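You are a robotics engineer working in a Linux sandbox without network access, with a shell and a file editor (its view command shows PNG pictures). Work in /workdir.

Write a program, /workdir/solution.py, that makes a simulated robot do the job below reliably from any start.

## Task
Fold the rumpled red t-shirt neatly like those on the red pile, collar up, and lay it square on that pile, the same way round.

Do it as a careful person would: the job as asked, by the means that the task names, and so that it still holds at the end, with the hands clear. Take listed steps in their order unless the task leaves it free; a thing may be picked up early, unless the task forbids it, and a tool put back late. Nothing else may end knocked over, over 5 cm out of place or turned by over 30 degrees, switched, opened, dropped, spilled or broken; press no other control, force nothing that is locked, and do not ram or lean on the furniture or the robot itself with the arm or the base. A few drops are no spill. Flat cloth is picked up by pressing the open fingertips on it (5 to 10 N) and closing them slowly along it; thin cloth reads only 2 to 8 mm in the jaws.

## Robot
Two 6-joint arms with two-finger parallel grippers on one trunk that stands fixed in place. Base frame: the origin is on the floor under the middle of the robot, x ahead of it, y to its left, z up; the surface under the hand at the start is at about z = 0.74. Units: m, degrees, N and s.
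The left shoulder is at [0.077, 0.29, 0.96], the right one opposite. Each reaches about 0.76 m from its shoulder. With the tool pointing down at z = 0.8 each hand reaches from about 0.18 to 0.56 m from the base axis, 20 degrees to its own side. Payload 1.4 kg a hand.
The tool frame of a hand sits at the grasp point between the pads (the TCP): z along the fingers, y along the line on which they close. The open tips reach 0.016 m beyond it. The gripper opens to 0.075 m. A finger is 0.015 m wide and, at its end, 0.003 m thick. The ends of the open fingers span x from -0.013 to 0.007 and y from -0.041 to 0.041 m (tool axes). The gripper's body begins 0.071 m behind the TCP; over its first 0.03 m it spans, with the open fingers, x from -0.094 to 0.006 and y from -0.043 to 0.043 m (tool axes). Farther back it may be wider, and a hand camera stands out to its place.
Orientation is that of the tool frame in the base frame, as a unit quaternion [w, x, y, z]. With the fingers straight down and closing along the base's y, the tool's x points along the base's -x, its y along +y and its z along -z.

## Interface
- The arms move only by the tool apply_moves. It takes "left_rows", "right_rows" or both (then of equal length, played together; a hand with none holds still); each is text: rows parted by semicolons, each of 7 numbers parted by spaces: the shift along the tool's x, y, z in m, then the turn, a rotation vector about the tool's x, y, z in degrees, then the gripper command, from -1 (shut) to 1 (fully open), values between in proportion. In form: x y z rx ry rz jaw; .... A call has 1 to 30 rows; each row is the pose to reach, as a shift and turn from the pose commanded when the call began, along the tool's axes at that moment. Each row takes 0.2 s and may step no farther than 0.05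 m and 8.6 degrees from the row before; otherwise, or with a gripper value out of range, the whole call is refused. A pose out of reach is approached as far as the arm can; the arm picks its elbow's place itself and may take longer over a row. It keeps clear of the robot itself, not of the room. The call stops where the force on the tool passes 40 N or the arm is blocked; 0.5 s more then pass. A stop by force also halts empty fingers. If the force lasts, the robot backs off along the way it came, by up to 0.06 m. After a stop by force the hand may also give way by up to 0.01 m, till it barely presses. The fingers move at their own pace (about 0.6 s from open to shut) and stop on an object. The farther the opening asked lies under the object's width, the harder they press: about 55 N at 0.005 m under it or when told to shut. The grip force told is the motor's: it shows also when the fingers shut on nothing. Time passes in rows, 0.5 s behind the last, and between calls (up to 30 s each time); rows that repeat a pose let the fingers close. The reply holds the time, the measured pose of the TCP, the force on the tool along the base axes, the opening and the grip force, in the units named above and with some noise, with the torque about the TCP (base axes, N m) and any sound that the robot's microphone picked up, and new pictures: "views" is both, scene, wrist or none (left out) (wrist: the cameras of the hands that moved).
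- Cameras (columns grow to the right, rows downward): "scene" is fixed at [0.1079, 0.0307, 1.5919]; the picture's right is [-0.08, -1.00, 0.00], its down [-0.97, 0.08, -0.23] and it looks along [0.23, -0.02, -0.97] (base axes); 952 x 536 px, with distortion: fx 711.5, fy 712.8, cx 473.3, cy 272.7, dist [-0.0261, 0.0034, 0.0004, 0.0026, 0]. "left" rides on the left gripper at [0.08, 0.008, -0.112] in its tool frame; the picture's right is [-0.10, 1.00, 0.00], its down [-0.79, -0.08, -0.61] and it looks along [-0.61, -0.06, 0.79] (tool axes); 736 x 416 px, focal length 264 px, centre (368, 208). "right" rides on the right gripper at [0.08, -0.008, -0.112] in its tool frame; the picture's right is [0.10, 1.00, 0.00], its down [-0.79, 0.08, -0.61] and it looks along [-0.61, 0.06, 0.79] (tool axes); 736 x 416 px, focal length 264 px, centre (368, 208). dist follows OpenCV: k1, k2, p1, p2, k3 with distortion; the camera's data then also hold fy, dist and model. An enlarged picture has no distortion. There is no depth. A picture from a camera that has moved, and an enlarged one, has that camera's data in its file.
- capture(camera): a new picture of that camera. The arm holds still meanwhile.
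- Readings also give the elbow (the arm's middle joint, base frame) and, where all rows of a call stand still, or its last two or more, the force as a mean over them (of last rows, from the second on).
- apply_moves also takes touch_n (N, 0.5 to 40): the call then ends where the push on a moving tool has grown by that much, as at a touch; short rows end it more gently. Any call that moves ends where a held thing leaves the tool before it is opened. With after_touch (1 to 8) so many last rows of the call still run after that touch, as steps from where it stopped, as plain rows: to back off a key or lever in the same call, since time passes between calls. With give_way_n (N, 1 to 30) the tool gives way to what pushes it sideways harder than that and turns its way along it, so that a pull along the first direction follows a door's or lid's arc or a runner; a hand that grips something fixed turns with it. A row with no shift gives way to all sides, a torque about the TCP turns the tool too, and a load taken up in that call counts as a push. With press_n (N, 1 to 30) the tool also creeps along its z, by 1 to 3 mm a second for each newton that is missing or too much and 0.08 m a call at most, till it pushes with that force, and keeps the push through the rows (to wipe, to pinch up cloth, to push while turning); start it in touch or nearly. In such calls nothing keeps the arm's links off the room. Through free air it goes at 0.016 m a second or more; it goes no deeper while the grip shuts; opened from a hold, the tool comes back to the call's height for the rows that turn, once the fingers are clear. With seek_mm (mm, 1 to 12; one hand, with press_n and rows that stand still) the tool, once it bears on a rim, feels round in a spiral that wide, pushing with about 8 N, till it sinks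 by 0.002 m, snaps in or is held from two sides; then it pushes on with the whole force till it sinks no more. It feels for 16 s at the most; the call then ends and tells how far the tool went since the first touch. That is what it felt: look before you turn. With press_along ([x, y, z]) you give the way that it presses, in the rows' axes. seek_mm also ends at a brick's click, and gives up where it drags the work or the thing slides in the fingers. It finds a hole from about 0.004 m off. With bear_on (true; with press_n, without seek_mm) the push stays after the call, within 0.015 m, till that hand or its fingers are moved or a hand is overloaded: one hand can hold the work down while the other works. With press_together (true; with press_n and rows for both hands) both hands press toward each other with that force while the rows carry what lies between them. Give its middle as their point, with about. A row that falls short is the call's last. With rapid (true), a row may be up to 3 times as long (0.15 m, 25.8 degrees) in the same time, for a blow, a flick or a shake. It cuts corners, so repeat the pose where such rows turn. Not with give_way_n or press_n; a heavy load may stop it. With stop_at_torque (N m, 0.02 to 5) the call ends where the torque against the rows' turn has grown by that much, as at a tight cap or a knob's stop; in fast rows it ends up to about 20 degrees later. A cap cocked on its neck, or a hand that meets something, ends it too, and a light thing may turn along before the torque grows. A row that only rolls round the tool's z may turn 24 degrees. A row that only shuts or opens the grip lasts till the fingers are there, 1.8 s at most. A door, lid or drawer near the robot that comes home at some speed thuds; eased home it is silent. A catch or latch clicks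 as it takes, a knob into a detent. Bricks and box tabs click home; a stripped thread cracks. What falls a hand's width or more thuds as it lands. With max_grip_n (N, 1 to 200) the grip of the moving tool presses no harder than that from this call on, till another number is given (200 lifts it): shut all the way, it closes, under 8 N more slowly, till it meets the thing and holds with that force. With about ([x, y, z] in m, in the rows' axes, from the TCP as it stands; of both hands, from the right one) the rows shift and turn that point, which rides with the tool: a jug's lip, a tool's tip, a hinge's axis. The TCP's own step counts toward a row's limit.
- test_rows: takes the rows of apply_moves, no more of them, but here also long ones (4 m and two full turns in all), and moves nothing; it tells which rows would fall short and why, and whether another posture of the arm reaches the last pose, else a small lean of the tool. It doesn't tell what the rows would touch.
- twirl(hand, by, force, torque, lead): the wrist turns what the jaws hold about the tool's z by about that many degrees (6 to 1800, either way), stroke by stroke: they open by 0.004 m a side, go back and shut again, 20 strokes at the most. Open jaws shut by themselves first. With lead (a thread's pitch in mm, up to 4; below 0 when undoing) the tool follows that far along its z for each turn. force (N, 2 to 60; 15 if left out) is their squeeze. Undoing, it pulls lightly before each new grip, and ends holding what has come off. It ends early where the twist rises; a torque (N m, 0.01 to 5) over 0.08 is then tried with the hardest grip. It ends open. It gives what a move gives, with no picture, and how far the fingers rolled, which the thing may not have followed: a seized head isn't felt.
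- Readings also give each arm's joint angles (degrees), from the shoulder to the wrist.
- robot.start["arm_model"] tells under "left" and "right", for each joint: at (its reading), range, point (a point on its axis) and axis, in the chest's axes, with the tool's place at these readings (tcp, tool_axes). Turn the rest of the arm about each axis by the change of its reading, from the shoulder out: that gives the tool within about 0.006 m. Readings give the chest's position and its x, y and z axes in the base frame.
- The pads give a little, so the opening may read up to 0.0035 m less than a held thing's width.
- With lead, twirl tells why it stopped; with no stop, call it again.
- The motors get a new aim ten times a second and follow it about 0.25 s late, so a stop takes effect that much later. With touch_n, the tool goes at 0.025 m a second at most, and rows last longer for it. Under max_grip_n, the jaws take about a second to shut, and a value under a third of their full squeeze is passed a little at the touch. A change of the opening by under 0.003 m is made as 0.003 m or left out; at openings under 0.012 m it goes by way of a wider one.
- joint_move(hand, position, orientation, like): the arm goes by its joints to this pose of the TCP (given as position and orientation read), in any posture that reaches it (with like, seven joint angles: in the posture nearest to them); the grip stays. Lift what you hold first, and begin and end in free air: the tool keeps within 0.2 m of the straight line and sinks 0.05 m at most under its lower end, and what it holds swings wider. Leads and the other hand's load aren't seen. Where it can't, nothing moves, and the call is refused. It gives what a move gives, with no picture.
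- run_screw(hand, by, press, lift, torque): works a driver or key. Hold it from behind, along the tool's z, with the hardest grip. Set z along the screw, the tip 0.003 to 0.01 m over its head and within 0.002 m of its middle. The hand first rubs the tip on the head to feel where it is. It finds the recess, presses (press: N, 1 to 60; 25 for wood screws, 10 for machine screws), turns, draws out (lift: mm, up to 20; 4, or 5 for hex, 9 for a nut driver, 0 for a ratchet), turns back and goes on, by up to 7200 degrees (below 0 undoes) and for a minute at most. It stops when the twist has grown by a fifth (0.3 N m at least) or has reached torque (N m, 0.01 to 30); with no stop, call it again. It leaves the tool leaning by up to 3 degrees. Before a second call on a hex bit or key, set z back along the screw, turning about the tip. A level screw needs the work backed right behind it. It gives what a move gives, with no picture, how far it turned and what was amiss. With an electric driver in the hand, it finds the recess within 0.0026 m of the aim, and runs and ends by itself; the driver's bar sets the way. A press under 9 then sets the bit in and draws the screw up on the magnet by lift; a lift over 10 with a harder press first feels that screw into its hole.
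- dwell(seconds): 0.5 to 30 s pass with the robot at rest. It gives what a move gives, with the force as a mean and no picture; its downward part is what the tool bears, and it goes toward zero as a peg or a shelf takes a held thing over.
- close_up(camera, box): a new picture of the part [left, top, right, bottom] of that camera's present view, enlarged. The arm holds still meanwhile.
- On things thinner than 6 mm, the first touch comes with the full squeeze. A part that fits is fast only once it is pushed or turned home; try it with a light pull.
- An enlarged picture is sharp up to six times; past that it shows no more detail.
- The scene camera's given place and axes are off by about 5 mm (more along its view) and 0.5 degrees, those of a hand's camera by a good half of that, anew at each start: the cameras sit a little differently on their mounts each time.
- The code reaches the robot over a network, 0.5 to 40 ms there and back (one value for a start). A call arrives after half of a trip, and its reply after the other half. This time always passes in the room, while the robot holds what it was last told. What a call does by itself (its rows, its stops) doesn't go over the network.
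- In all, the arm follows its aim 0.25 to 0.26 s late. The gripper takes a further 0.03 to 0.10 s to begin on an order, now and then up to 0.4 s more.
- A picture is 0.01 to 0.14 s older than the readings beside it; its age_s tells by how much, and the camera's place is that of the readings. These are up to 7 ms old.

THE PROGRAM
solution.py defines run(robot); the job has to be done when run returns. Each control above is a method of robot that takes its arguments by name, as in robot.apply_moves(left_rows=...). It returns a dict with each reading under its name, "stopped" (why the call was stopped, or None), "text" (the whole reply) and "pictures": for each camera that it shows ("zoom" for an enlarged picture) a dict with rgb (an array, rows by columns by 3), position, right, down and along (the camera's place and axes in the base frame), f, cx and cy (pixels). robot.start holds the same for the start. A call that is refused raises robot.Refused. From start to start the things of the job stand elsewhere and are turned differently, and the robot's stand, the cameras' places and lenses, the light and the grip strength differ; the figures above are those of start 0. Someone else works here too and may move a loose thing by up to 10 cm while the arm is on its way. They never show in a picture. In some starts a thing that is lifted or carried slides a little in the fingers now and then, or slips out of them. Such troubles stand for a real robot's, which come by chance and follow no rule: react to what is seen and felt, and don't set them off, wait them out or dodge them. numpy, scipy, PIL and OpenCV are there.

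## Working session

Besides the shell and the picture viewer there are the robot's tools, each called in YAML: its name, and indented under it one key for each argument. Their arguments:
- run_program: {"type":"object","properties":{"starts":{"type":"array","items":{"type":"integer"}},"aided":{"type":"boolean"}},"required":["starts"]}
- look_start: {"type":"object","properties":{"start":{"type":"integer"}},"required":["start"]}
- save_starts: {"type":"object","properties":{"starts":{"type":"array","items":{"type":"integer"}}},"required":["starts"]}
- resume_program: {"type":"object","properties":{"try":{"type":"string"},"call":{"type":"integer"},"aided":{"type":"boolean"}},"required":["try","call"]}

Start 0 reads:
time_s: 0.0
left_position: [0.3055, 0.1351, 0.9725]
left_orientation: [0.001, 0.002, 1.0, -0.003]
left_contact_force: [0.0, 0.9, 0.0]
left_torque: [-0.04, -0.02, 0.03]
left_width: 0.075
left_grasp_force: 0.1
left_joint angles: [29.6, 13.2, 0.0, 91.5, 75.1, 89.8, 29.4]
left_elbow: [0.1299, 0.2601, 1.217]
right_position: [0.3146, -0.1123, 0.9727]
right_orientation: [0.001, 0.001, 1.0, 0.003]
right_contact_force: [-0.5, -0.4, 0.1]
right_torque: [0.0, -0.01, 0.01]
right_width: 0.075
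right_grasp_force: 0.0
right_joint angles: [32.0, 17.5, 0.0, 86.0, 76.3, 89.7, 32.1]
right_elbow: [0.1441, -0.2469, 1.2118]
chest position: [-0.0001, -0.0001, 0.9602]
chest axes: [[1.0, 0.0, 0.0], [0.0, 1.0, 0.0], [0.0, 0.0, 1.0]]
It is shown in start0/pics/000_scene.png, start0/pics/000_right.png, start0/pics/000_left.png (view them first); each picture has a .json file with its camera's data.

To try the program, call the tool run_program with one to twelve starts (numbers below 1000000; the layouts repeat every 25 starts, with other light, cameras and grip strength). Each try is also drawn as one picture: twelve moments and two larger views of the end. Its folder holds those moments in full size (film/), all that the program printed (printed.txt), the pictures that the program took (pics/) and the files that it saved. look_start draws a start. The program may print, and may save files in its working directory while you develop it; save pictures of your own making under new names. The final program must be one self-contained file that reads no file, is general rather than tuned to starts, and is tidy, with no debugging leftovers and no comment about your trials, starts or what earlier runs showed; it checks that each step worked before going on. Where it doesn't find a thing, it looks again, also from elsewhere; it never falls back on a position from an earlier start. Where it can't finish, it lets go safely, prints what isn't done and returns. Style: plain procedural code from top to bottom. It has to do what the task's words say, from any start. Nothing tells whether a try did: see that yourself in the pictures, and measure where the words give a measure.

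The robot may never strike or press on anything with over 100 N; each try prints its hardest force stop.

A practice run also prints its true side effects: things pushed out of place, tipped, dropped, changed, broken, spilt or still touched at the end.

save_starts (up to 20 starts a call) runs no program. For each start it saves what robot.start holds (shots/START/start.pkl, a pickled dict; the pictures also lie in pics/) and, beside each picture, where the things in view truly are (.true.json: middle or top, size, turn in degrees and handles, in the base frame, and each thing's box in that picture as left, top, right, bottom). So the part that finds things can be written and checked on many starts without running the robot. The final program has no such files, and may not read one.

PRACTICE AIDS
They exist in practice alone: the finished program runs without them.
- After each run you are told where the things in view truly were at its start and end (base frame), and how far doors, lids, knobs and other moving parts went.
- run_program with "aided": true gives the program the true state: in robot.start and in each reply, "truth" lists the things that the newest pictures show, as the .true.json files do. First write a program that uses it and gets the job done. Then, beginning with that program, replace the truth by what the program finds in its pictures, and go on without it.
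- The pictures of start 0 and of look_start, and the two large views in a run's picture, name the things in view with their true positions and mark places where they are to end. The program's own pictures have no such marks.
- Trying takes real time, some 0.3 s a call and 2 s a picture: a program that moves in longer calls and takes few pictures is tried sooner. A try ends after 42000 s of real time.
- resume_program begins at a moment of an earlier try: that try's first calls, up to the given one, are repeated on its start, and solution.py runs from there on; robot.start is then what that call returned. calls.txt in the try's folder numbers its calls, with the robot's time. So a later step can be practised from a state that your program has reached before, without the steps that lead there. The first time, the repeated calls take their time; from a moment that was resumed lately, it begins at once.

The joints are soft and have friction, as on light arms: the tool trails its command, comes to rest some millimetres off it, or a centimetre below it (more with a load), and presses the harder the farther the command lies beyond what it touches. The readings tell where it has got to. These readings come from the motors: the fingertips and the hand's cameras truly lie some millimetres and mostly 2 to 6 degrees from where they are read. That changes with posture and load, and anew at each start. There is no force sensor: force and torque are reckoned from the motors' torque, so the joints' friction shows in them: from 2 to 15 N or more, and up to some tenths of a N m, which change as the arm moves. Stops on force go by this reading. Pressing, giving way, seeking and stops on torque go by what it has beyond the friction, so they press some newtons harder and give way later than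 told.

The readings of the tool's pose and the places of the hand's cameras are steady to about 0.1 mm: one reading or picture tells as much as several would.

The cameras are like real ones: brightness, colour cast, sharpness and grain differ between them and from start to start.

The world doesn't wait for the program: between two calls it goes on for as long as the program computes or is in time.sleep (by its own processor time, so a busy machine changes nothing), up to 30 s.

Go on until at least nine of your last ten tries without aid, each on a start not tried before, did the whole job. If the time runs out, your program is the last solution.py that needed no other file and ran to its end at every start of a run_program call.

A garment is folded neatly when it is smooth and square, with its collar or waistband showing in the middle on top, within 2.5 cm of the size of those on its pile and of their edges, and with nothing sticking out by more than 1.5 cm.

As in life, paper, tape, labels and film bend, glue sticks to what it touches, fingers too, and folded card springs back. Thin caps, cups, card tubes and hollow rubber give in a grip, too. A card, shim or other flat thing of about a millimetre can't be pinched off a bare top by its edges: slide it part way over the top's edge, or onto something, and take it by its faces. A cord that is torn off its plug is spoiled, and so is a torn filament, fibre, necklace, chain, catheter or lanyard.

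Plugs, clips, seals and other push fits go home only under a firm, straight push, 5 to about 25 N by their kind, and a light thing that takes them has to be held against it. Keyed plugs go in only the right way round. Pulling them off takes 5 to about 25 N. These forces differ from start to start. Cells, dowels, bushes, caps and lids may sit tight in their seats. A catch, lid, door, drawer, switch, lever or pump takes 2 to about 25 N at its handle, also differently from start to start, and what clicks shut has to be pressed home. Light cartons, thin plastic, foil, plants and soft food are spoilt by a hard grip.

```bash
cd /workdir; ls -laR . | head -50; cat start0/pics/*.json; nproc; free -g; python3 -c "import cv2, scipy, numpy; print(cv2.__version__, scipy.__version__, numpy.__version__)"
```

```text
.:
total 16
drwxr-xr-x  4 agent agent 4096 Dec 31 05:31 .
drwxr-xr-x 22 root  root  4096 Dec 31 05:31 ..
drwxr-xr-x  2 agent agent 4096 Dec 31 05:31 pics
drwxr-xr-x  3 agent agent 4096 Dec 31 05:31 start0

./pics:
total 8
drwxr-xr-x 2 agent agent 4096 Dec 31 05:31 .
drwxr-xr-x 4 agent agent 4096 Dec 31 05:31 ..

./start0:
total 12
drwxr-xr-x 3 agent agent 4096 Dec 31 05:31 .
drwxr-xr-x 4 agent agent 4096 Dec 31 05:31 ..
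drwxr-xr-x 2 agent agent 4096 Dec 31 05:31 pics

./start0/pics:
total 1560
drwxr-xr-x 2 agent agent   4096 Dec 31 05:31 .
drwxr-xr-x 3 agent agent   4096 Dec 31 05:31 ..
-rw-r--r-- 1 agent agent    196 Jan  1  1970 000_left.json
-rw-r--r-- 1 agent agent 439652 Jan  1  1970 000_left.png
-rw-r--r-- 1 agent agent    196 Jan  1  1970 000_right.json
-rw-r--r-- 1 agent agent 415302 Jan  1  1970 000_right.png
-rw-r--r-- 1 agent agent    276 Jan  1  1970 000_scene.json
-rw-r--r-- 1 agent agent 716536 Jan  1  1970 000_scene.png
{"position": [0.2246, 0.1423, 1.0847], "right": [0.0997, 0.9951, -0.0045], "down": [0.786, -0.076, 0.6134], "along": [0.61, -0.0646, -0.7898], "f": 263.6, "cx": 368.0, "cy": 208.0, "age_s": 0.046}{"position": [0.2347, -0.1206, 1.0847], "right": [-0.0955, 0.9955, 0.0056], "down": [0.7861, 0.072, 0.614], "along": [0.6108, 0.063, -0.7893], "f": 263.6, "cx": 368.0, "cy": 208.0, "age_s": 0.047}{"position": [0.1079, 0.0307, 1.5919], "right": [-0.0839, -0.9965, 0.0], "down": [-0.9689, 0.0816, -0.2338], "along": [0.233, -0.0196, -0.9723], "f": 711.5, "cx": 473.3, "cy": 272.7, "fy": 712.8, "dist": [-0.0261, 0.0034, 0.0004, 0.0026, 0], "model": "radial", "age_s": 0.065}2
               total        used        free      shared  buff/cache   available
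Mem:               3           0           3           0           0           3
Swap:              0           0           0
4.12.0 1.16.1 2.3.5
```

View /workdir/start0/pics/000_scene.png

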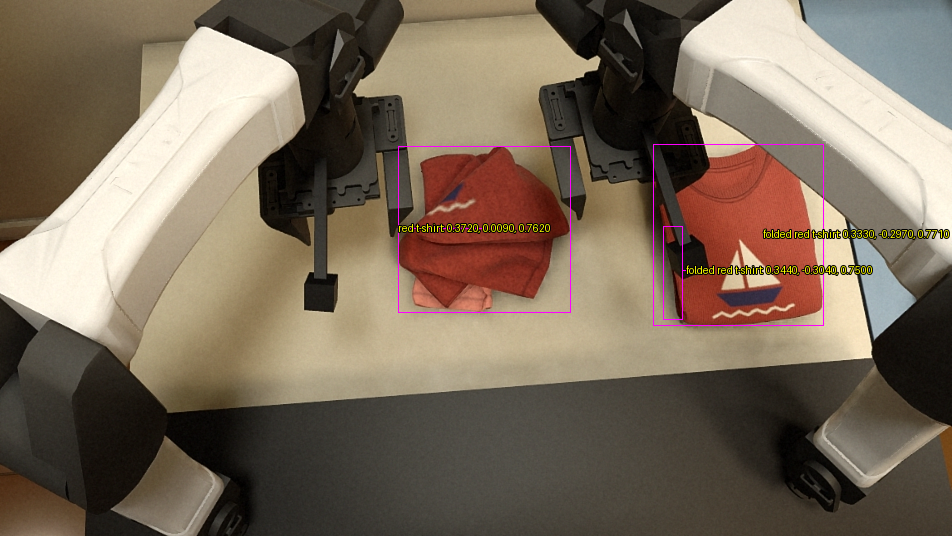

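View /workdir/start0/pics/000_left.png

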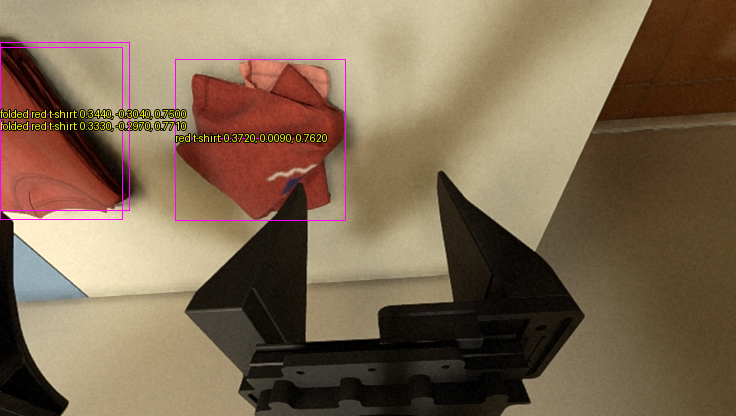

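View /workdir/start0/pics/000_right.png

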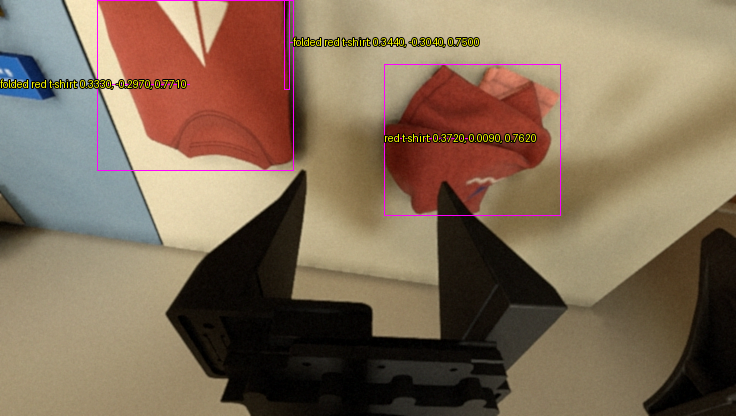

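save_starts:
  starts: [0,1,2,3,4,5,6,7,8,9,10,11,12,13,14,15,16,17,18,19]

```text
shots/0: start.pkl, pics/000_scene.true.json, pics/000_right.true.json, pics/000_left.true.json
shots/1: start.pkl, pics/000_scene.true.json, pics/000_right.true.json, pics/000_left.true.json
shots/2: start.pkl, pics/000_scene.true.json, pics/000_right.true.json, pics/000_left.true.json
shots/3: start.pkl, pics/000_scene.true.json, pics/000_right.true.json, pics/000_left.true.json
shots/4: start.pkl, pics/000_scene.true.json, pics/000_right.true.json, pics/000_left.true.json
shots/5: start.pkl, pics/000_scene.true.json, pics/000_right.true.json, pics/000_left.true.json
shots/6: start.pkl, pics/000_scene.true.json, pics/000_right.true.json, pics/000_left.true.json
shots/7: start.pkl, pics/000_scene.true.json, pics/000_right.true.json, pics/000_left.true.json
shots/8: start.pkl, pics/000_scene.true.json, pics/000_right.true.json, pics/000_left.true.json
shots/9: start.pkl, pics/000_scene.true.json, pics/000_right.true.json, pics/000_left.true.json
shots/10: start.pkl, pics/000_scene.true.json, pics/000_right.true.json, pics/000_left.true.json
shots/11: start.pkl, pics/000_scene.true.json, pics/000_right.true.json, pics/000_left.true.json
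shots/12: start.pkl, pics/000_scene.true.json, pics/000_right.true.json, pics/000_left.true.json
shots/13: start.pkl, pics/000_scene.true.json, pics/000_right.true.json, pics/000_left.true.json
shots/14: start.pkl, pics/000_scene.true.json, pics/000_right.true.json, pics/000_left.true.json
shots/15: start.pkl, pics/000_scene.true.json, pics/000_right.true.json, pics/000_left.true.json
shots/16: start.pkl, pics/000_scene.true.json, pics/000_right.true.json, pics/000_left.true.json
shots/17: start.pkl, pics/000_scene.true.json, pics/000_right.true.json, pics/000_left.true.json
shots/18: start.pkl, pics/000_scene.true.json, pics/000_right.true.json, pics/000_left.true.json
shots/19: start.pkl, pics/000_scene.true.json, pics/000_right.true.json, pics/000_left.true.json
```

look_start:
  start: 1

```text
time_s: 0.0
left_position: [0.3277, 0.2202, 0.9726]
left_orientation: [0.0, 0.001, 1.0, -0.003]
left_contact_force: [-0.9, -0.3, -0.5]
left_torque: [0.01, 0.01, -0.01]
left_width: 0.075
left_grasp_force: 0.0
left_joint angles: [14.3, 10.8, 0.0, 94.5, 74.7, 89.7, 14.1]
left_elbow: [0.1267, 0.283, 1.219]
right_position: [0.2675, -0.0594, 0.9726]
right_orientation: [0.003, 0.001, 1.0, 0.003]
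right_contact_force: [-0.9, -0.2, -0.4]
right_torque: [0.03, -0.01, -0.01]
right_width: 0.075
right_grasp_force: 0.0
right_joint angles: [43.7, 16.3, 0.0, 87.5, 75.8, 90.0, 43.9]
right_elbow: [0.128, -0.2348, 1.2129]
chest position: [0.0, -0.0, 0.9598]
chest axes: [[1.0, 0.0, 0.0], [0.0, 1.0, 0.0], [0.0, 0.0, 1.0]]
pictures: runs/002_start1/pics/000_scene.png, runs/002_start1/pics/000_right.png, runs/002_start1/pics/000_left.png
```

```bash
cd /workdir; ls shots/0 shots/0/pics; cat shots/0/pics/000_scene.true.json; echo; python3 -c "
import pickle
d=pickle.load(open('shots/0/start.pkl','rb'))
for k,v in d.items():
    if k!='pictures': print(k,v)
print({k:{a:(b if a!='rgb' else b.shape) for a,b in v.items()} for k,v in d['pictures'].items()})
"
python3 - <<'E'
import pickle,cv2,numpy as np
ims=[]
for s in range(20):
    d=pickle.load(open(f'/workdir/shots/{s}/start.pkl','rb'))
    im=cv2.resize(d['pictures']['scene']['rgb'][:,:,::-1],(634,357),interpolation=cv2.INTER_AREA)
    cv2.putText(im,str(s),(5,25),0,1,(0,255,0),2)
    ims.append(im)
ims.append(ims[0]*0)
cv2.imwrite('/workdir/pics/m0.png',np.vstack([np.hstack(ims[i:i+3]) for i in range(0,12,3)]))
cv2.imwrite('/workdir/pics/m1.png',np.vstack([np.hstack(ims[i:i+3]) for i in range(12,21,3)]))
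E
pip list 2>/dev/null; which gcc g++ cc clang
```

```text
shots/0:
pics
start.pkl

shots/0/pics:
000_left.json
000_left.png
000_left.true.json
000_right.json
000_right.png
000_right.true.json
000_scene.json
000_scene.png
000_scene.true.json
{"time_s": 0.0, "things": [{"name": "red t-shirt", "centre": [0.372, 0.009, 0.762], "corners": [[0.278, 0.097, 0.745], [0.276, -0.048, 0.755], [0.411, -0.078, 0.756], [0.46, 0.077, 0.75]], "top_z": 0.805, "own_corners": [[0.334, -0.031, 0.743], [0.374, 0.016, 0.742], [0.426, -0.036, 0.741], [0.289, 0.1, 0.741]], "lies_open": 0.22, "neck": [0.402, 0.059, 0.742], "box": [398, 146, 570, 312]}, {"name": "folded red t-shirt", "centre": [0.333, -0.297, 0.771], "size": [0.189, 0.229, 0.021], "yaw": -89.0, "tilt": 0, "foot_top_z": [0.761, 0.782], "box": [653, 144, 823, 325]}, {"name": "folded red t-shirt", "centre": [0.344, -0.304, 0.75], "size": [0.189, 0.229, 0.021], "yaw": -91.0, "tilt": 0, "foot_top_z": [0.738, 0.762], "box": [663, 226, 682, 319]}]}
stopped None
text time_s: 0.0
left_position: [0.3055, 0.1351, 0.9725]
left_orientation: [0.001, 0.002, 1.0, -0.003]
left_contact_force: [0.0, 0.9, 0.0]
left_torque: [-0.04, -0.02, 0.03]
left_width: 0.075
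left_grasp_force: 0.1
left_joint angles: [29.6, 13.2, 0.0, 91.5, 75.1, 89.8, 29.4]
left_elbow: [0.1299, 0.2601, 1.217]
right_position: [0.3146, -0.1123, 0.9727]
right_orientation: [0.001, 0.001, 1.0, 0.003]
right_contact_force: [-0.5, -0.4, 0.1]
right_torque: [0.0, -0.01, 0.01]
right_width: 0.075
right_grasp_force: 0.0
right_joint angles: [32.0, 17.5, 0.0, 86.0, 76.3, 89.7, 32.1]
right_elbow: [0.1441, -0.2469, 1.2118]
chest position: [-0.0001, -0.0001, 0.9602]
chest axes: [[1.0, 0.0, 0.0], [0.0, 1.0, 0.0], [0.0, 0.0, 1.0]]
time_s 0.0
left_position [0.3055, 0.1351, 0.9725]
left_orientation [0.001, 0.002, 1.0, -0.003]
left_contact_force [0.0, 0.9, 0.0]
left_torque [-0.04, -0.02, 0.03]
left_width 0.075
left_grasp_force 0.1
left_joint angles [29.6, 13.2, 0.0, 91.5, 75.1, 89.8, 29.4]
left_elbow [0.1299, 0.2601, 1.217]
right_position [0.3146, -0.1123, 0.9727]
right_orientation [0.001, 0.001, 1.0, 0.003]
right_contact_force [-0.5, -0.4, 0.1]
right_torque [0.0, -0.01, 0.01]
right_width 0.075
right_grasp_force 0.0
right_joint angles [32.0, 17.5, 0.0, 86.0, 76.3, 89.7, 32.1]
right_elbow [0.1441, -0.2469, 1.2118]
chest position [-0.0001, -0.0001, 0.9602]
chest axes [[1.0, 0.0, 0.0], [0.0, 1.0, 0.0], [0.0, 0.0, 1.0]]
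arm_model {'left': {'at': [29.59, 13.17, 0.0, 91.54, 75.12, 89.81, 29.43], 'range': [[-148.0, 173.0], [-88.0, 118.0], [0.0, 0.0], [2.0, 175.0], [-88.0, 88.0], [2.0, 178.0], [-118.0, 118.0]], 'point': [[0.06, 0.3, -0.0409], [0.0774, 0.2901, 0.0], [0.0774, 0.2901, 0.0], [0.1297, 0.2604, 0.2571], [0.349, 0.1359, 0.2528], [0.3836, 0.1163, 0.179], [0.3492, 0.1356, 0.1435]], 'axis': [[0.0, 0.0, -1.0], [0.4938, 0.8696, 0.0], [0.0, 0.0, 0.0], [0.4938, 0.8696, 0.0], [0.4938, 0.8696, 0.0], [0.8696, -0.4938, 0.0029], [-0.0009, 0.0044, 1.0]], 'slides': [False, False, False, False, False, False, False], 'tcp': [0.3054, 0.1352, 0.0125], 'tool_axes': [[-1.0, 0.0028, -0.0009], [0.0028, 1.0, -0.0044], [0.0009, -0.0044, -1.0]]}, 'right': {'at': [32.0, 17.52, 0.0, 85.96, 76.29, 89.75, 32.14], 'range': [[-148.0, 173.0], [-88.0, 118.0], [0.0, 0.0], [2.0, 175.0], [-88.0, 88.0], [2.0, 178.0], [-118.0, 118.0]], 'point': [[0.06, -0.3, -0.0409], [0.0769, -0.2894, 0.0], [0.0769, -0.2894, 0.0], [0.1443, -0.2473, 0.2518], [0.3582, -0.1136, 0.253], [0.392, -0.0925, 0.1792], [0.3585, -0.1132, 0.1437]], 'axis': [[0.0, 0.0, 1.0], [-0.53, 0.848, 0.0], [0.0, 0.0, 0.0], [-0.53, 0.848, 0.0], [-0.53, 0.848, 0.0], [-0.848, -0.53, -0.0042], [0.0012, 0.0059, -1.0]], 'slides': [False, False, False, False, False, False, False], 'tcp': [0.3147, -0.1124, 0.0127], 'tool_axes': [[-1.0, 0.0024, -0.0012], [0.0024, 1.0, 0.006], [0.0012, 0.0059, -1.0]]}}
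{'scene': {'position': array([0.1079, 0.0307, 1.5919]), 'right': array([-0.0839, -0.9965,  0.    ]), 'down': array([-0.9689,  0.0816, -0.2338]), 'along': array([ 0.233 , -0.0196, -0.9723]), 'f': 711.5, 'cx': 473.3, 'cy': 272.7, 'fy': 712.8, 'dist': array([-0.0261,  0.0034,  0.0004,  0.0026,  0.    ]), 'model': 'radial', 'age_s': 0.065, 'rgb': (536, 952, 3)}, 'right': {'position': array([ 0.2347, -0.1206,  1.0847]), 'right': array([-0.0955,  0.9955,  0.0056]), 'down': array([0.7861, 0.072 , 0.614 ]), 'along': array([ 0.6108,  0.063 , -0.7893]), 'f': 263.6, 'cx': 368.0, 'cy': 208.0, 'age_s': 0.047, 'rgb': (416, 736, 3)}, 'left': {'position': array([0.2246, 0.1423, 1.0847]), 'right': array([ 0.0997,  0.9951, -0.0045]), 'down': array([ 0.786 , -0.076 ,  0.6134]), 'along': array([ 0.61  , -0.0646, -0.7898]), 'f': 263.6, 'cx': 368.0, 'cy': 208.0, 'age_s': 0.046, 'rgb': (416, 736, 3)}}which: no gcc in (/usr/local/sbin:/usr/local/bin:/usr/sbin:/usr/bin:/sbin:/bin)
which: no g++ in (/usr/local/sbin:/usr/local/bin:/usr/sbin:/usr/bin:/sbin:/bin)
which: no cc in (/usr/local/sbin:/usr/local/bin:/usr/sbin:/usr/bin:/sbin:/bin)
which: no clang in (/usr/local/sbin:/usr/local/bin:/usr/sbin:/usr/bin:/sbin:/bin)
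```

View /workdir/pics/m0.png

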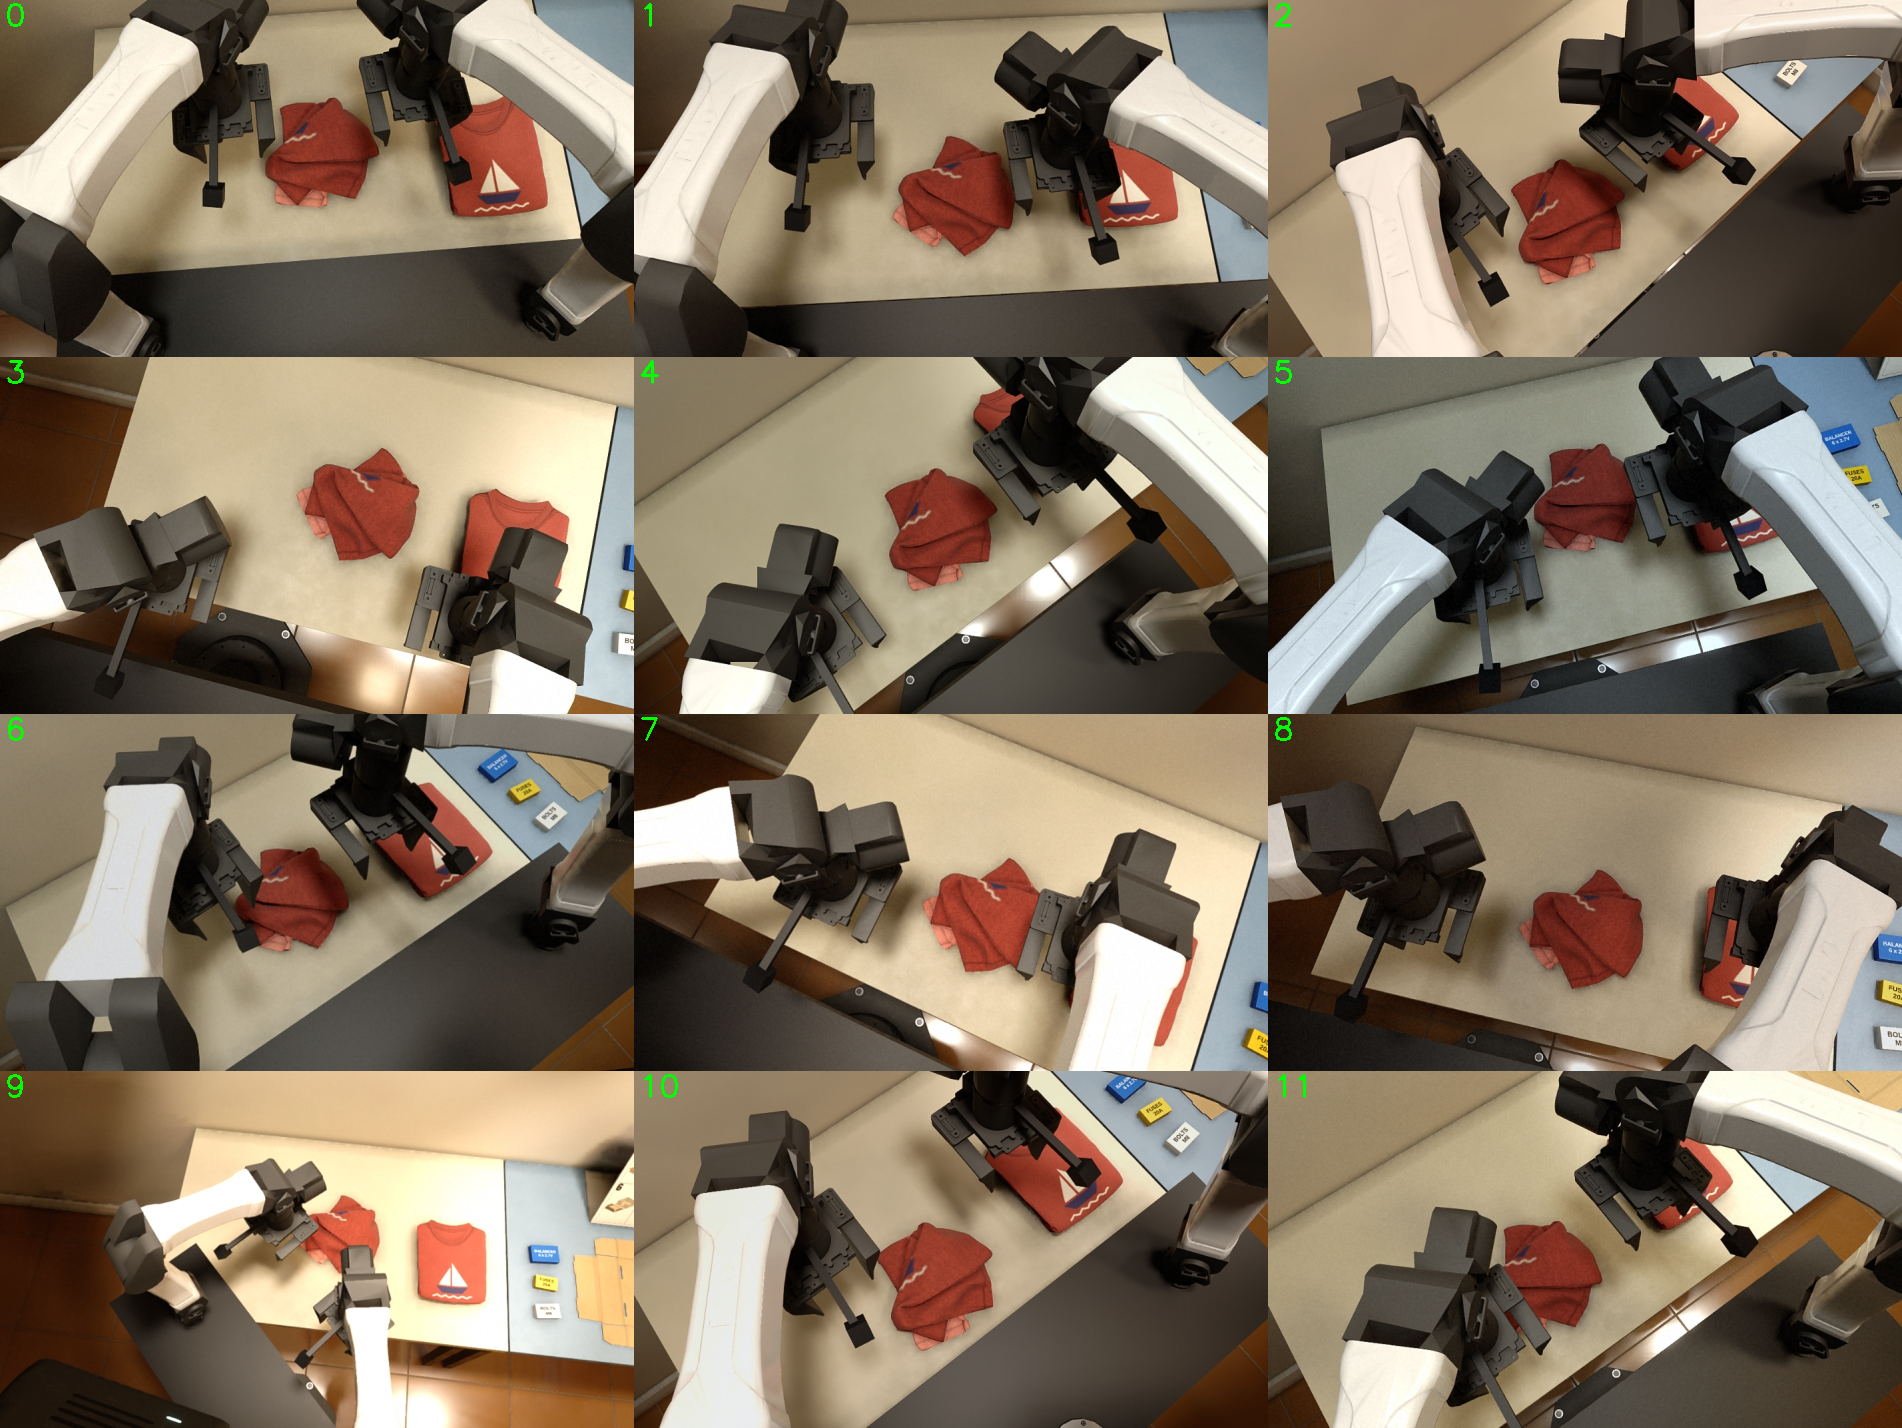

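View /workdir/pics/m1.png

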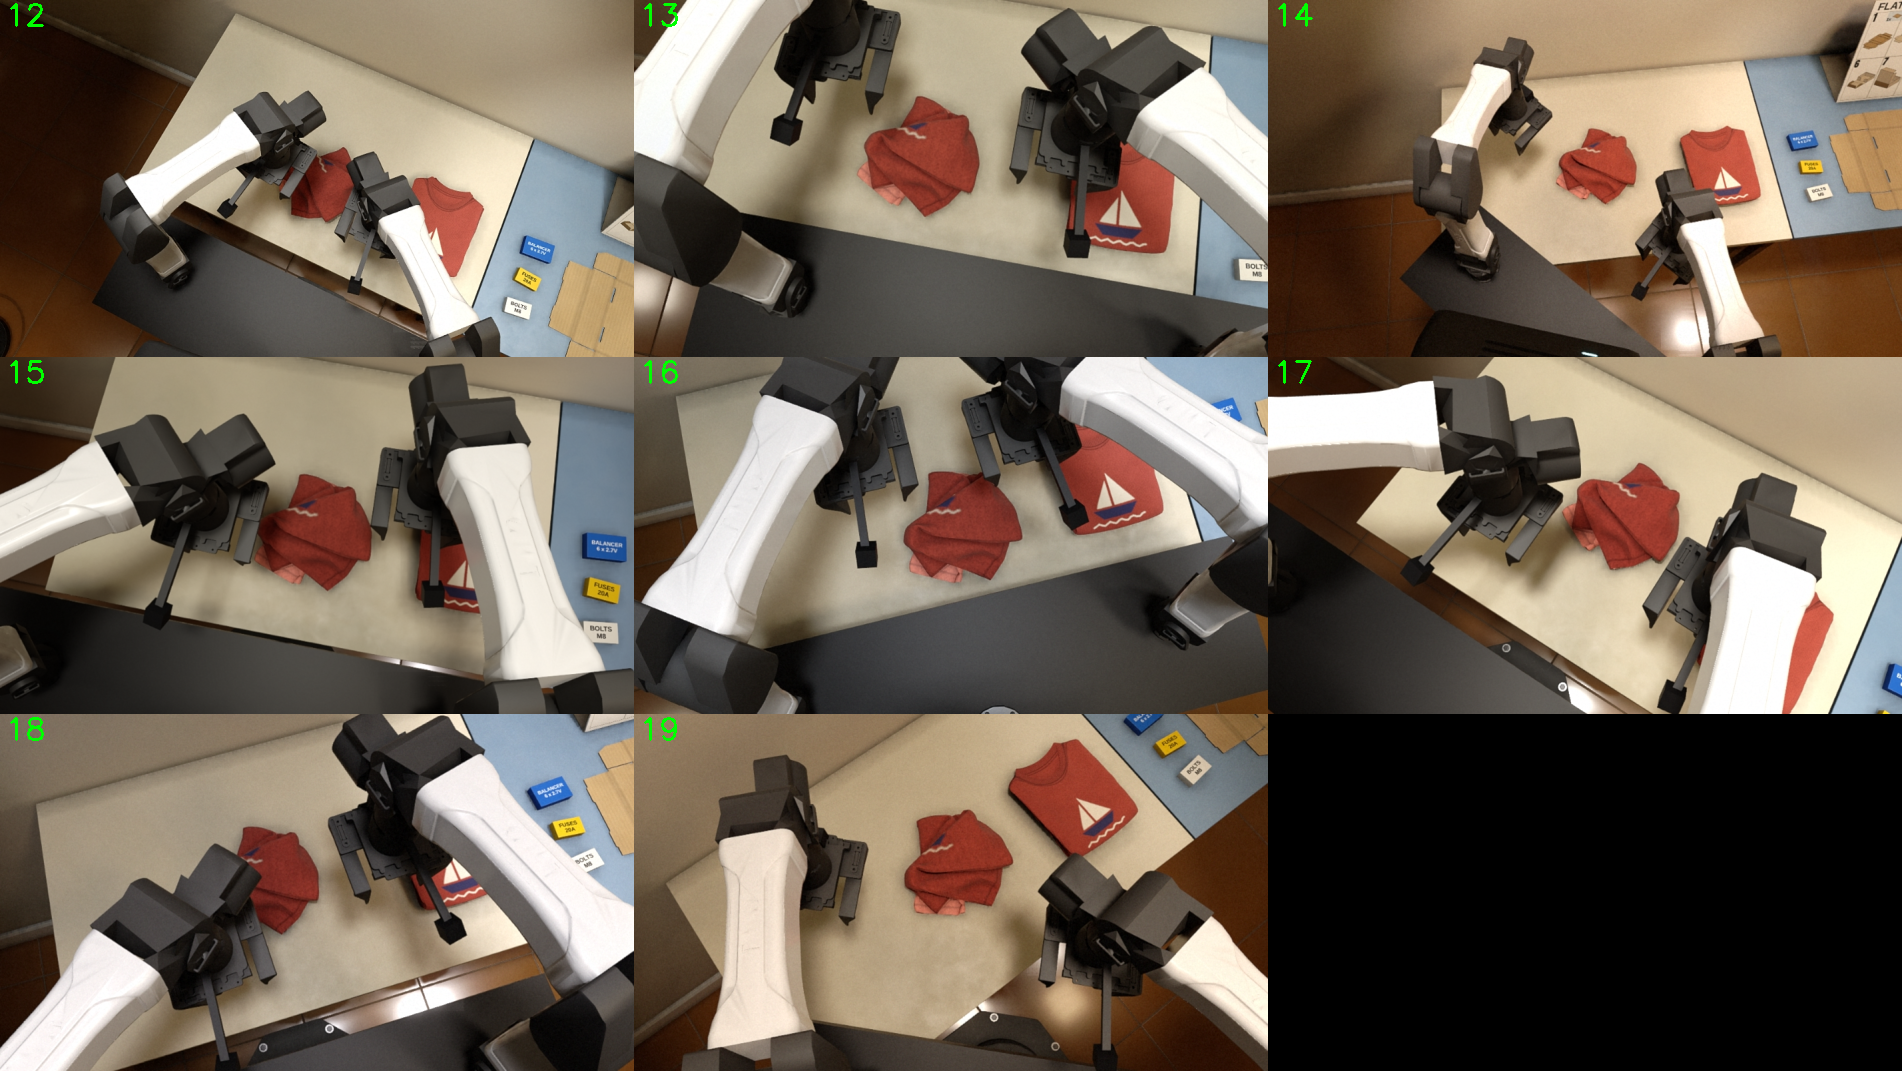

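save_starts:
  starts: [20,21,22,23,24,25,26,27,34,39,50,75,1009,1014,1019,1012,1002,1003,1007,1017]

```text
shots/20: start.pkl, pics/000_scene.true.json, pics/000_right.true.json, pics/000_left.true.json
shots/21: start.pkl, pics/000_scene.true.json, pics/000_right.true.json, pics/000_left.true.json
shots/22: start.pkl, pics/000_scene.true.json, pics/000_right.true.json, pics/000_left.true.json
shots/23: start.pkl, pics/000_scene.true.json, pics/000_right.true.json, pics/000_left.true.json
shots/24: start.pkl, pics/000_scene.true.json, pics/000_right.true.json, pics/000_left.true.json
shots/25: start.pkl, pics/000_scene.true.json, pics/000_right.true.json, pics/000_left.true.json
shots/26: start.pkl, pics/000_scene.true.json, pics/000_right.true.json, pics/000_left.true.json
shots/27: start.pkl, pics/000_scene.true.json, pics/000_right.true.json, pics/000_left.true.json
shots/34: start.pkl, pics/000_scene.true.json, pics/000_right.true.json, pics/000_left.true.json
shots/39: start.pkl, pics/000_scene.true.json, pics/000_right.true.json, pics/000_left.true.json
shots/50: start.pkl, pics/000_scene.true.json, pics/000_right.true.json, pics/000_left.true.json
shots/75: start.pkl, pics/000_scene.true.json, pics/000_right.true.json, pics/000_left.true.json
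shots/1009: start.pkl, pics/000_scene.true.json, pics/000_right.true.json, pics/000_left.true.json
shots/1014: start.pkl, pics/000_scene.true.json, pics/000_right.true.json, pics/000_left.true.json
shots/1019: start.pkl, pics/000_scene.true.json, pics/000_right.true.json, pics/000_left.true.json
shots/1012: start.pkl, pics/000_scene.true.json, pics/000_right.true.json, pics/000_left.true.json
shots/1002: start.pkl, pics/000_scene.true.json, pics/000_right.true.json, pics/000_left.true.json
shots/1003: start.pkl, pics/000_scene.true.json, pics/000_right.true.json, pics/000_left.true.json
shots/1007: start.pkl, pics/000_scene.true.json, pics/000_right.true.json, pics/000_left.true.json
shots/1017: start.pkl, pics/000_scene.true.json, pics/000_right.true.json, pics/000_left.true.json
```

```bash
cd /workdir; python3 - <<'E'
import pickle,cv2,numpy as np,json,os
S=sorted(int(s) for s in os.listdir('shots'))
for s in S:
    d=pickle.load(open(f'/workdir/shots/{s}/start.pkl','rb'))
    T={}
    for c in ['scene','left','right']:
        for t in json.load(open(f'shots/{s}/pics/000_{c}.true.json'))['things']:
            T[(t['name'],tuple(t.get('centre',t.get('top',[0]))))]=t
    print('==',s,'cam',d['pictures']['scene']['position'],d['pictures']['scene']['along'],d['pictures']['scene']['f'],'chest',d['chest position'], 'L',d['left_position'],'R',d['right_position'])
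    for t in T.values():
        t=dict(t);t.pop('box'); t.pop('corners',None)
        print('   ',*[f'{v}' if k=='name' else f'{k}={v}' for k,v in t.items()])
ims=[]
for s in S[20:]:
    d=pickle.load(open(f'/workdir/shots/{s}/start.pkl','rb'))
    im=cv2.resize(d['pictures']['scene']['rgb'][:,:,::-1],(476,268),interpolation=cv2.INTER_AREA)
    cv2.putText(im,str(s),(5,25),0,1,(0,255,0),2)
    ims.append(im)
cv2.imwrite('/workdir/pics/m0.png',np.vstack([np.hstack(ims[i:i+4]) for i in range(0,20,4)]))
E
```

```text
== 0 cam [0.1079 0.0307 1.5919] [ 0.233  -0.0196 -0.9723] 711.5 chest [-0.0001, -0.0001, 0.9602] L [0.3055, 0.1351, 0.9725] R [0.3146, -0.1123, 0.9727]
    red t-shirt centre=[0.372, 0.009, 0.762] top_z=0.805 own_corners=[[0.334, -0.031, 0.743], [0.374, 0.016, 0.742], [0.426, -0.036, 0.741], [0.289, 0.1, 0.741]] lies_open=0.22 neck=[0.402, 0.059, 0.742]
    folded red t-shirt centre=[0.333, -0.297, 0.771] size=[0.189, 0.229, 0.021] yaw=-89.0 tilt=0 foot_top_z=[0.761, 0.782]
    folded red t-shirt centre=[0.344, -0.304, 0.75] size=[0.189, 0.229, 0.021] yaw=-91.0 tilt=0 foot_top_z=[0.738, 0.762]
== 1 cam [0.1302 0.081  1.5842] [ 0.2813 -0.0147 -0.9595] 711.5 chest [0.0, -0.0, 0.9598] L [0.3277, 0.2202, 0.9726] R [0.2675, -0.0594, 0.9726]
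    red t-shirt centre=[0.349, 0.043, 0.762] top_z=0.805 own_corners=[[0.296, 0.026, 0.743], [0.354, 0.048, 0.742], [0.373, -0.023, 0.741], [0.321, 0.163, 0.741]] lies_open=0.22 neck=[0.4, 0.071, 0.742]
    folded red t-shirt centre=[0.383, -0.247, 0.771] size=[0.189, 0.229, 0.021] yaw=-89.0 tilt=0 foot_top_z=[0.761, 0.782]
    folded red t-shirt centre=[0.394, -0.254, 0.75] size=[0.189, 0.229, 0.021] yaw=-91.0 tilt=0 foot_top_z=[0.738, 0.762]
== 2 cam [0.1508 0.1796 1.5769] [ 0.2656 -0.2389 -0.934 ] 711.5 chest [-0.0001, 0.0, 0.96] L [0.3464, 0.1911, 0.9722] R [0.2668, -0.0606, 0.9723]
    red t-shirt centre=[0.359, 0.036, 0.762] top_z=0.805 own_corners=[[0.311, 0.007, 0.743], [0.362, 0.042, 0.742], [0.399, -0.022, 0.741], [0.302, 0.145, 0.742]] lies_open=0.22 neck=[0.4, 0.076, 0.742]
    folded red t-shirt centre=[0.383, -0.247, 0.771] size=[0.189, 0.229, 0.021] yaw=-89.0 tilt=0 foot_top_z=[0.761, 0.782]
    folded red t-shirt centre=[0.394, -0.254, 0.75] size=[0.189, 0.229, 0.021] yaw=-91.0 tilt=0 foot_top_z=[0.738, 0.762]
== 3 cam [ 0.3319 -0.176   1.6007] [ 0.1127  0.0282 -0.9932] 711.5 chest [0.0002, 0.0, 0.96] L [0.2742, 0.0059, 0.9726] R [0.3016, -0.3558, 0.9722]
    red t-shirt centre=[0.511, -0.226, 0.762] top_z=0.805 own_corners=[[0.456, -0.231, 0.743], [0.517, -0.222, 0.742], [0.521, -0.296, 0.741], [0.509, -0.103, 0.741]] lies_open=0.22 neck=[0.566, -0.209, 0.742]
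    folded red t-shirt centre=[0.483, -0.497, 0.771] size=[0.189, 0.229, 0.021] yaw=-89.0 tilt=0 foot_top_z=[0.761, 0.782]
    folded red t-shirt centre=[0.494, -0.504, 0.75] size=[0.189, 0.229, 0.021] yaw=-91.0 tilt=0 foot_top_z=[0.738, 0.762]
== 4 cam [ 0.2249 -0.0863  1.5868] [ 0.1588 -0.1182 -0.9802] 711.5 chest [-0.0, 0.0001, 0.9599] L [0.2718, 0.034, 0.9725] R [0.2739, -0.2847, 1.0322]
    red t-shirt centre=[0.395, -0.185, 0.762] top_z=0.805 own_corners=[[0.348, -0.215, 0.743], [0.398, -0.179, 0.742], [0.436, -0.242, 0.741], [0.336, -0.077, 0.742]] lies_open=0.22 neck=[0.436, -0.144, 0.742]
    folded red t-shirt centre=[0.433, -0.447, 0.771] size=[0.189, 0.229, 0.021] yaw=-89.0 tilt=0 foot_top_z=[0.761, 0.782]
    folded red t-shirt centre=[0.444, -0.454, 0.75] size=[0.189, 0.229, 0.021] yaw=-91.0 tilt=0 foot_top_z=[0.738, 0.762]
== 5 cam [ 0.1716 -0.0726  1.5873] [ 0.2807 -0.0698 -0.9573] 711.5 chest [-0.0001, 0.0001, 0.96] L [0.2733, 0.0191, 0.9726] R [0.3147, -0.2373, 1.0035]
    red t-shirt centre=[0.491, -0.148, 0.762] top_z=0.805 own_corners=[[0.446, -0.181, 0.743], [0.494, -0.141, 0.742], [0.536, -0.202, 0.741], [0.424, -0.044, 0.742]] lies_open=0.22 neck=[0.529, -0.104, 0.742]
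    folded red t-shirt centre=[0.433, -0.397, 0.771] size=[0.189, 0.229, 0.021] yaw=-89.0 tilt=0 foot_top_z=[0.761, 0.782]
    folded red t-shirt centre=[0.444, -0.404, 0.75] size=[0.189, 0.229, 0.021] yaw=-91.0 tilt=0 foot_top_z=[0.738, 0.762]
== 6 cam [0.0655 0.1388 1.5703] [ 0.322  -0.2158 -0.9218] 711.5 chest [0.0, 0.0001, 0.9598] L [0.3154, 0.1096, 0.9727] R [0.2529, -0.1018, 1.0093]
    red t-shirt centre=[0.376, -0.019, 0.762] top_z=0.805 own_corners=[[0.321, -0.027, 0.743], [0.381, -0.015, 0.742], [0.39, -0.088, 0.741], [0.366, 0.103, 0.742]] lies_open=0.22 neck=[0.43, 0.001, 0.742]
    folded red t-shirt centre=[0.333, -0.297, 0.771] size=[0.189, 0.229, 0.021] yaw=-89.0 tilt=0 foot_top_z=[0.761, 0.782]
    folded red t-shirt centre=[0.344, -0.304, 0.75] size=[0.189, 0.229, 0.021] yaw=-91.0 tilt=0 foot_top_z=[0.738, 0.762]
== 7 cam [ 0.2227 -0.1998  1.5831] [ 0.2359  0.1073 -0.9658] 711.5 chest [0.0001, -0.0001, 0.9599] L [0.2729, -0.0066, 0.9728] R [0.3196, -0.3059, 0.9724]
    red t-shirt centre=[0.423, -0.193, 0.762] top_z=0.805 own_corners=[[0.369, -0.208, 0.743], [0.428, -0.188, 0.742], [0.445, -0.26, 0.741], [0.399, -0.072, 0.742]] lies_open=0.22 neck=[0.474, -0.167, 0.742]
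    folded red t-shirt centre=[0.433, -0.447, 0.771] size=[0.189, 0.229, 0.021] yaw=-89.0 tilt=0 foot_top_z=[0.761, 0.782]
    folded red t-shirt centre=[0.444, -0.454, 0.75] size=[0.189, 0.229, 0.021] yaw=-91.0 tilt=0 foot_top_z=[0.738, 0.762]
== 8 cam [ 0.1696 -0.2547  1.5712] [ 0.3393  0.0756 -0.9376] 711.5 chest [0.0, 0.0001, 0.9598] L [0.2722, -0.0215, 0.9728] R [0.3215, -0.4202, 0.9722]
    red t-shirt centre=[0.408, -0.215, 0.762] top_z=0.805 own_corners=[[0.353, -0.227, 0.743], [0.413, -0.211, 0.742], [0.426, -0.283, 0.741], [0.389, -0.094, 0.741]] lies_open=0.22 neck=[0.46, -0.191, 0.742]
    folded red t-shirt centre=[0.433, -0.497, 0.771] size=[0.189, 0.229, 0.021] yaw=-89.0 tilt=0 foot_top_z=[0.761, 0.782]
    folded red t-shirt centre=[0.444, -0.504, 0.75] size=[0.189, 0.229, 0.021] yaw=-91.0 tilt=0 foot_top_z=[0.738, 0.762]
    bolt pack centre=[0.33, -0.747, 0.748] size=[0.06, 0.036, 0.017] yaw=-83.0 tilt=0 foot_top_z=[0.74, 0.757]
    fuse pack centre=[0.405, -0.747, 0.748] size=[0.056, 0.034, 0.017] yaw=-95.0 tilt=0 foot_top_z=[0.74, 0.757]
    balancer pack centre=[0.485, -0.747, 0.749] size=[0.072, 0.046, 0.018] yaw=-86.0 tilt=0 foot_top_z=[0.74, 0.758]
== 9 cam [ 0.1193 -0.065   1.9265] [ 0.2108  0.266  -0.9406] 711.5 chest [-0.0, -0.0001, 0.9602] L [0.2769, 0.2818, 0.972] R [0.2717, 0.037, 0.9727]
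    red t-shirt centre=[0.493, 0.259, 0.762] top_z=0.805 own_corners=[[0.466, 0.211, 0.743], [0.493, 0.266, 0.742], [0.556, 0.229, 0.741], [0.39, 0.326, 0.742]] lies_open=0.22 neck=[0.51, 0.315, 0.742]
    folded red t-shirt centre=[0.658, 0.026, 0.771] size=[0.189, 0.229, 0.021] yaw=-44.0 tilt=0 foot_top_z=[0.761, 0.782]
== 10 cam [0.1327 0.1033 1.583 ] [ 0.2153 -0.1641 -0.9627] 711.5 chest [0.0001, 0.0001, 0.96] L [0.3108, 0.1214, 0.9724] R [0.3053, -0.1377, 0.9983]
    red t-shirt centre=[0.299, 0.0, 0.762] top_z=0.805 own_corners=[[0.257, -0.038, 0.743], [0.301, 0.007, 0.742], [0.349, -0.05, 0.741], [0.222, 0.096, 0.741]] lies_open=0.22 neck=[0.332, 0.047, 0.742]
    folded red t-shirt centre=[0.333, -0.297, 0.771] size=[0.189, 0.229, 0.021] yaw=-89.0 tilt=0 foot_top_z=[0.761, 0.782]
    folded red t-shirt centre=[0.344, -0.304, 0.75] size=[0.189, 0.229, 0.021] yaw=-91.0 tilt=0 foot_top_z=[0.738, 0.762]
== 11 cam [0.1722 0.0327 1.5752] [ 0.2457 -0.1727 -0.9538] 711.5 chest [-0.0, -0.0001, 0.9599] L [0.2583, 0.0855, 1.001] R [0.2883, -0.1678, 1.022]
    red t-shirt centre=[0.395, -0.041, 0.762] top_z=0.805 own_corners=[[0.34, -0.054, 0.743], [0.4, -0.036, 0.742], [0.414, -0.109, 0.741], [0.375, 0.08, 0.742]] lies_open=0.22 neck=[0.447, -0.016, 0.742]
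    folded red t-shirt centre=[0.433, -0.347, 0.771] size=[0.189, 0.229, 0.021] yaw=-89.0 tilt=0 foot_top_z=[0.761, 0.782]
    folded red t-shirt centre=[0.444, -0.354, 0.75] size=[0.189, 0.229, 0.021] yaw=-91.0 tilt=0 foot_top_z=[0.738, 0.762]
== 12 cam [ 0.0993 -0.0219  1.9185] [ 0.2486  0.1205 -0.9611] 711.5 chest [0.0, -0.0001, 0.96] L [0.2857, 0.1743, 1.0231] R [0.269, -0.0506, 0.9724]
    red t-shirt centre=[0.411, 0.108, 0.762] top_z=0.805 own_corners=[[0.356, 0.108, 0.743], [0.417, 0.112, 0.742], [0.415, 0.038, 0.741], [0.419, 0.231, 0.742]] lies_open=0.22 neck=[0.468, 0.121, 0.742]
    folded red t-shirt centre=[0.433, -0.197, 0.771] size=[0.189, 0.229, 0.021] yaw=-89.0 tilt=0 foot_top_z=[0.761, 0.782]
    folded red t-shirt centre=[0.444, -0.204, 0.75] size=[0.189, 0.229, 0.021] yaw=-91.0 tilt=0 foot_top_z=[0.738, 0.762]
== 13 cam [0.1219 0.0732 1.5856] [ 0.2023  0.0374 -0.9786] 711.5 chest [0.0, -0.0, 0.9599] L [0.3138, 0.2407, 1.0114] R [0.2701, -0.0439, 0.9726]
    red t-shirt centre=[0.331, 0.148, 0.762] top_z=0.805 own_corners=[[0.281, 0.123, 0.743], [0.335, 0.154, 0.742], [0.366, 0.087, 0.741], [0.284, 0.261, 0.742]] lies_open=0.22 neck=[0.376, 0.184, 0.742]
    folded red t-shirt centre=[0.333, -0.197, 0.771] size=[0.189, 0.229, 0.021] yaw=-89.0 tilt=0 foot_top_z=[0.761, 0.782]
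    folded red t-shirt centre=[0.344, -0.204, 0.75] size=[0.189, 0.229, 0.021] yaw=-91.0 tilt=0 foot_top_z=[0.738, 0.762]
== 14 cam [ 0.0277 -0.0081  1.9286] [ 0.2893  0.2257 -0.9303] 711.5 chest [-0.0001, 0.0, 0.9602] L [0.2974, 0.4186, 0.9723] R [0.2728, 0.002, 0.9728]
    red t-shirt centre=[0.464, 0.276, 0.762] top_z=0.805 own_corners=[[0.437, 0.227, 0.743], [0.463, 0.283, 0.742], [0.527, 0.246, 0.741], [0.359, 0.342, 0.741]] lies_open=0.22 neck=[0.479, 0.332, 0.742]
    folded red t-shirt centre=[0.658, 0.026, 0.771] size=[0.189, 0.229, 0.021] yaw=-44.0 tilt=0 foot_top_z=[0.761, 0.782]
    folded red t-shirt centre=[0.671, 0.028, 0.75] size=[0.189, 0.229, 0.021] yaw=-46.0 tilt=0 foot_top_z=[0.738, 0.762]
== 15 cam [ 0.1802 -0.1046  1.5914] [ 0.2078  0.039  -0.9774] 711.5 chest [0.0001, -0.0, 0.96] L [0.2666, 0.0583, 0.9725] R [0.3336, -0.2118, 0.9725]
    red t-shirt centre=[0.371, -0.077, 0.762] top_z=0.805 own_corners=[[0.325, -0.109, 0.743], [0.374, -0.07, 0.742], [0.415, -0.131, 0.741], [0.306, 0.028, 0.741]] lies_open=0.22 neck=[0.409, -0.033, 0.742]
    folded red t-shirt centre=[0.383, -0.347, 0.771] size=[0.189, 0.229, 0.021] yaw=-89.0 tilt=0 foot_top_z=[0.761, 0.782]Traceback (most recent call last):
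  File "<stdin>", line 11, in <module>
KeyError: 'box'
```

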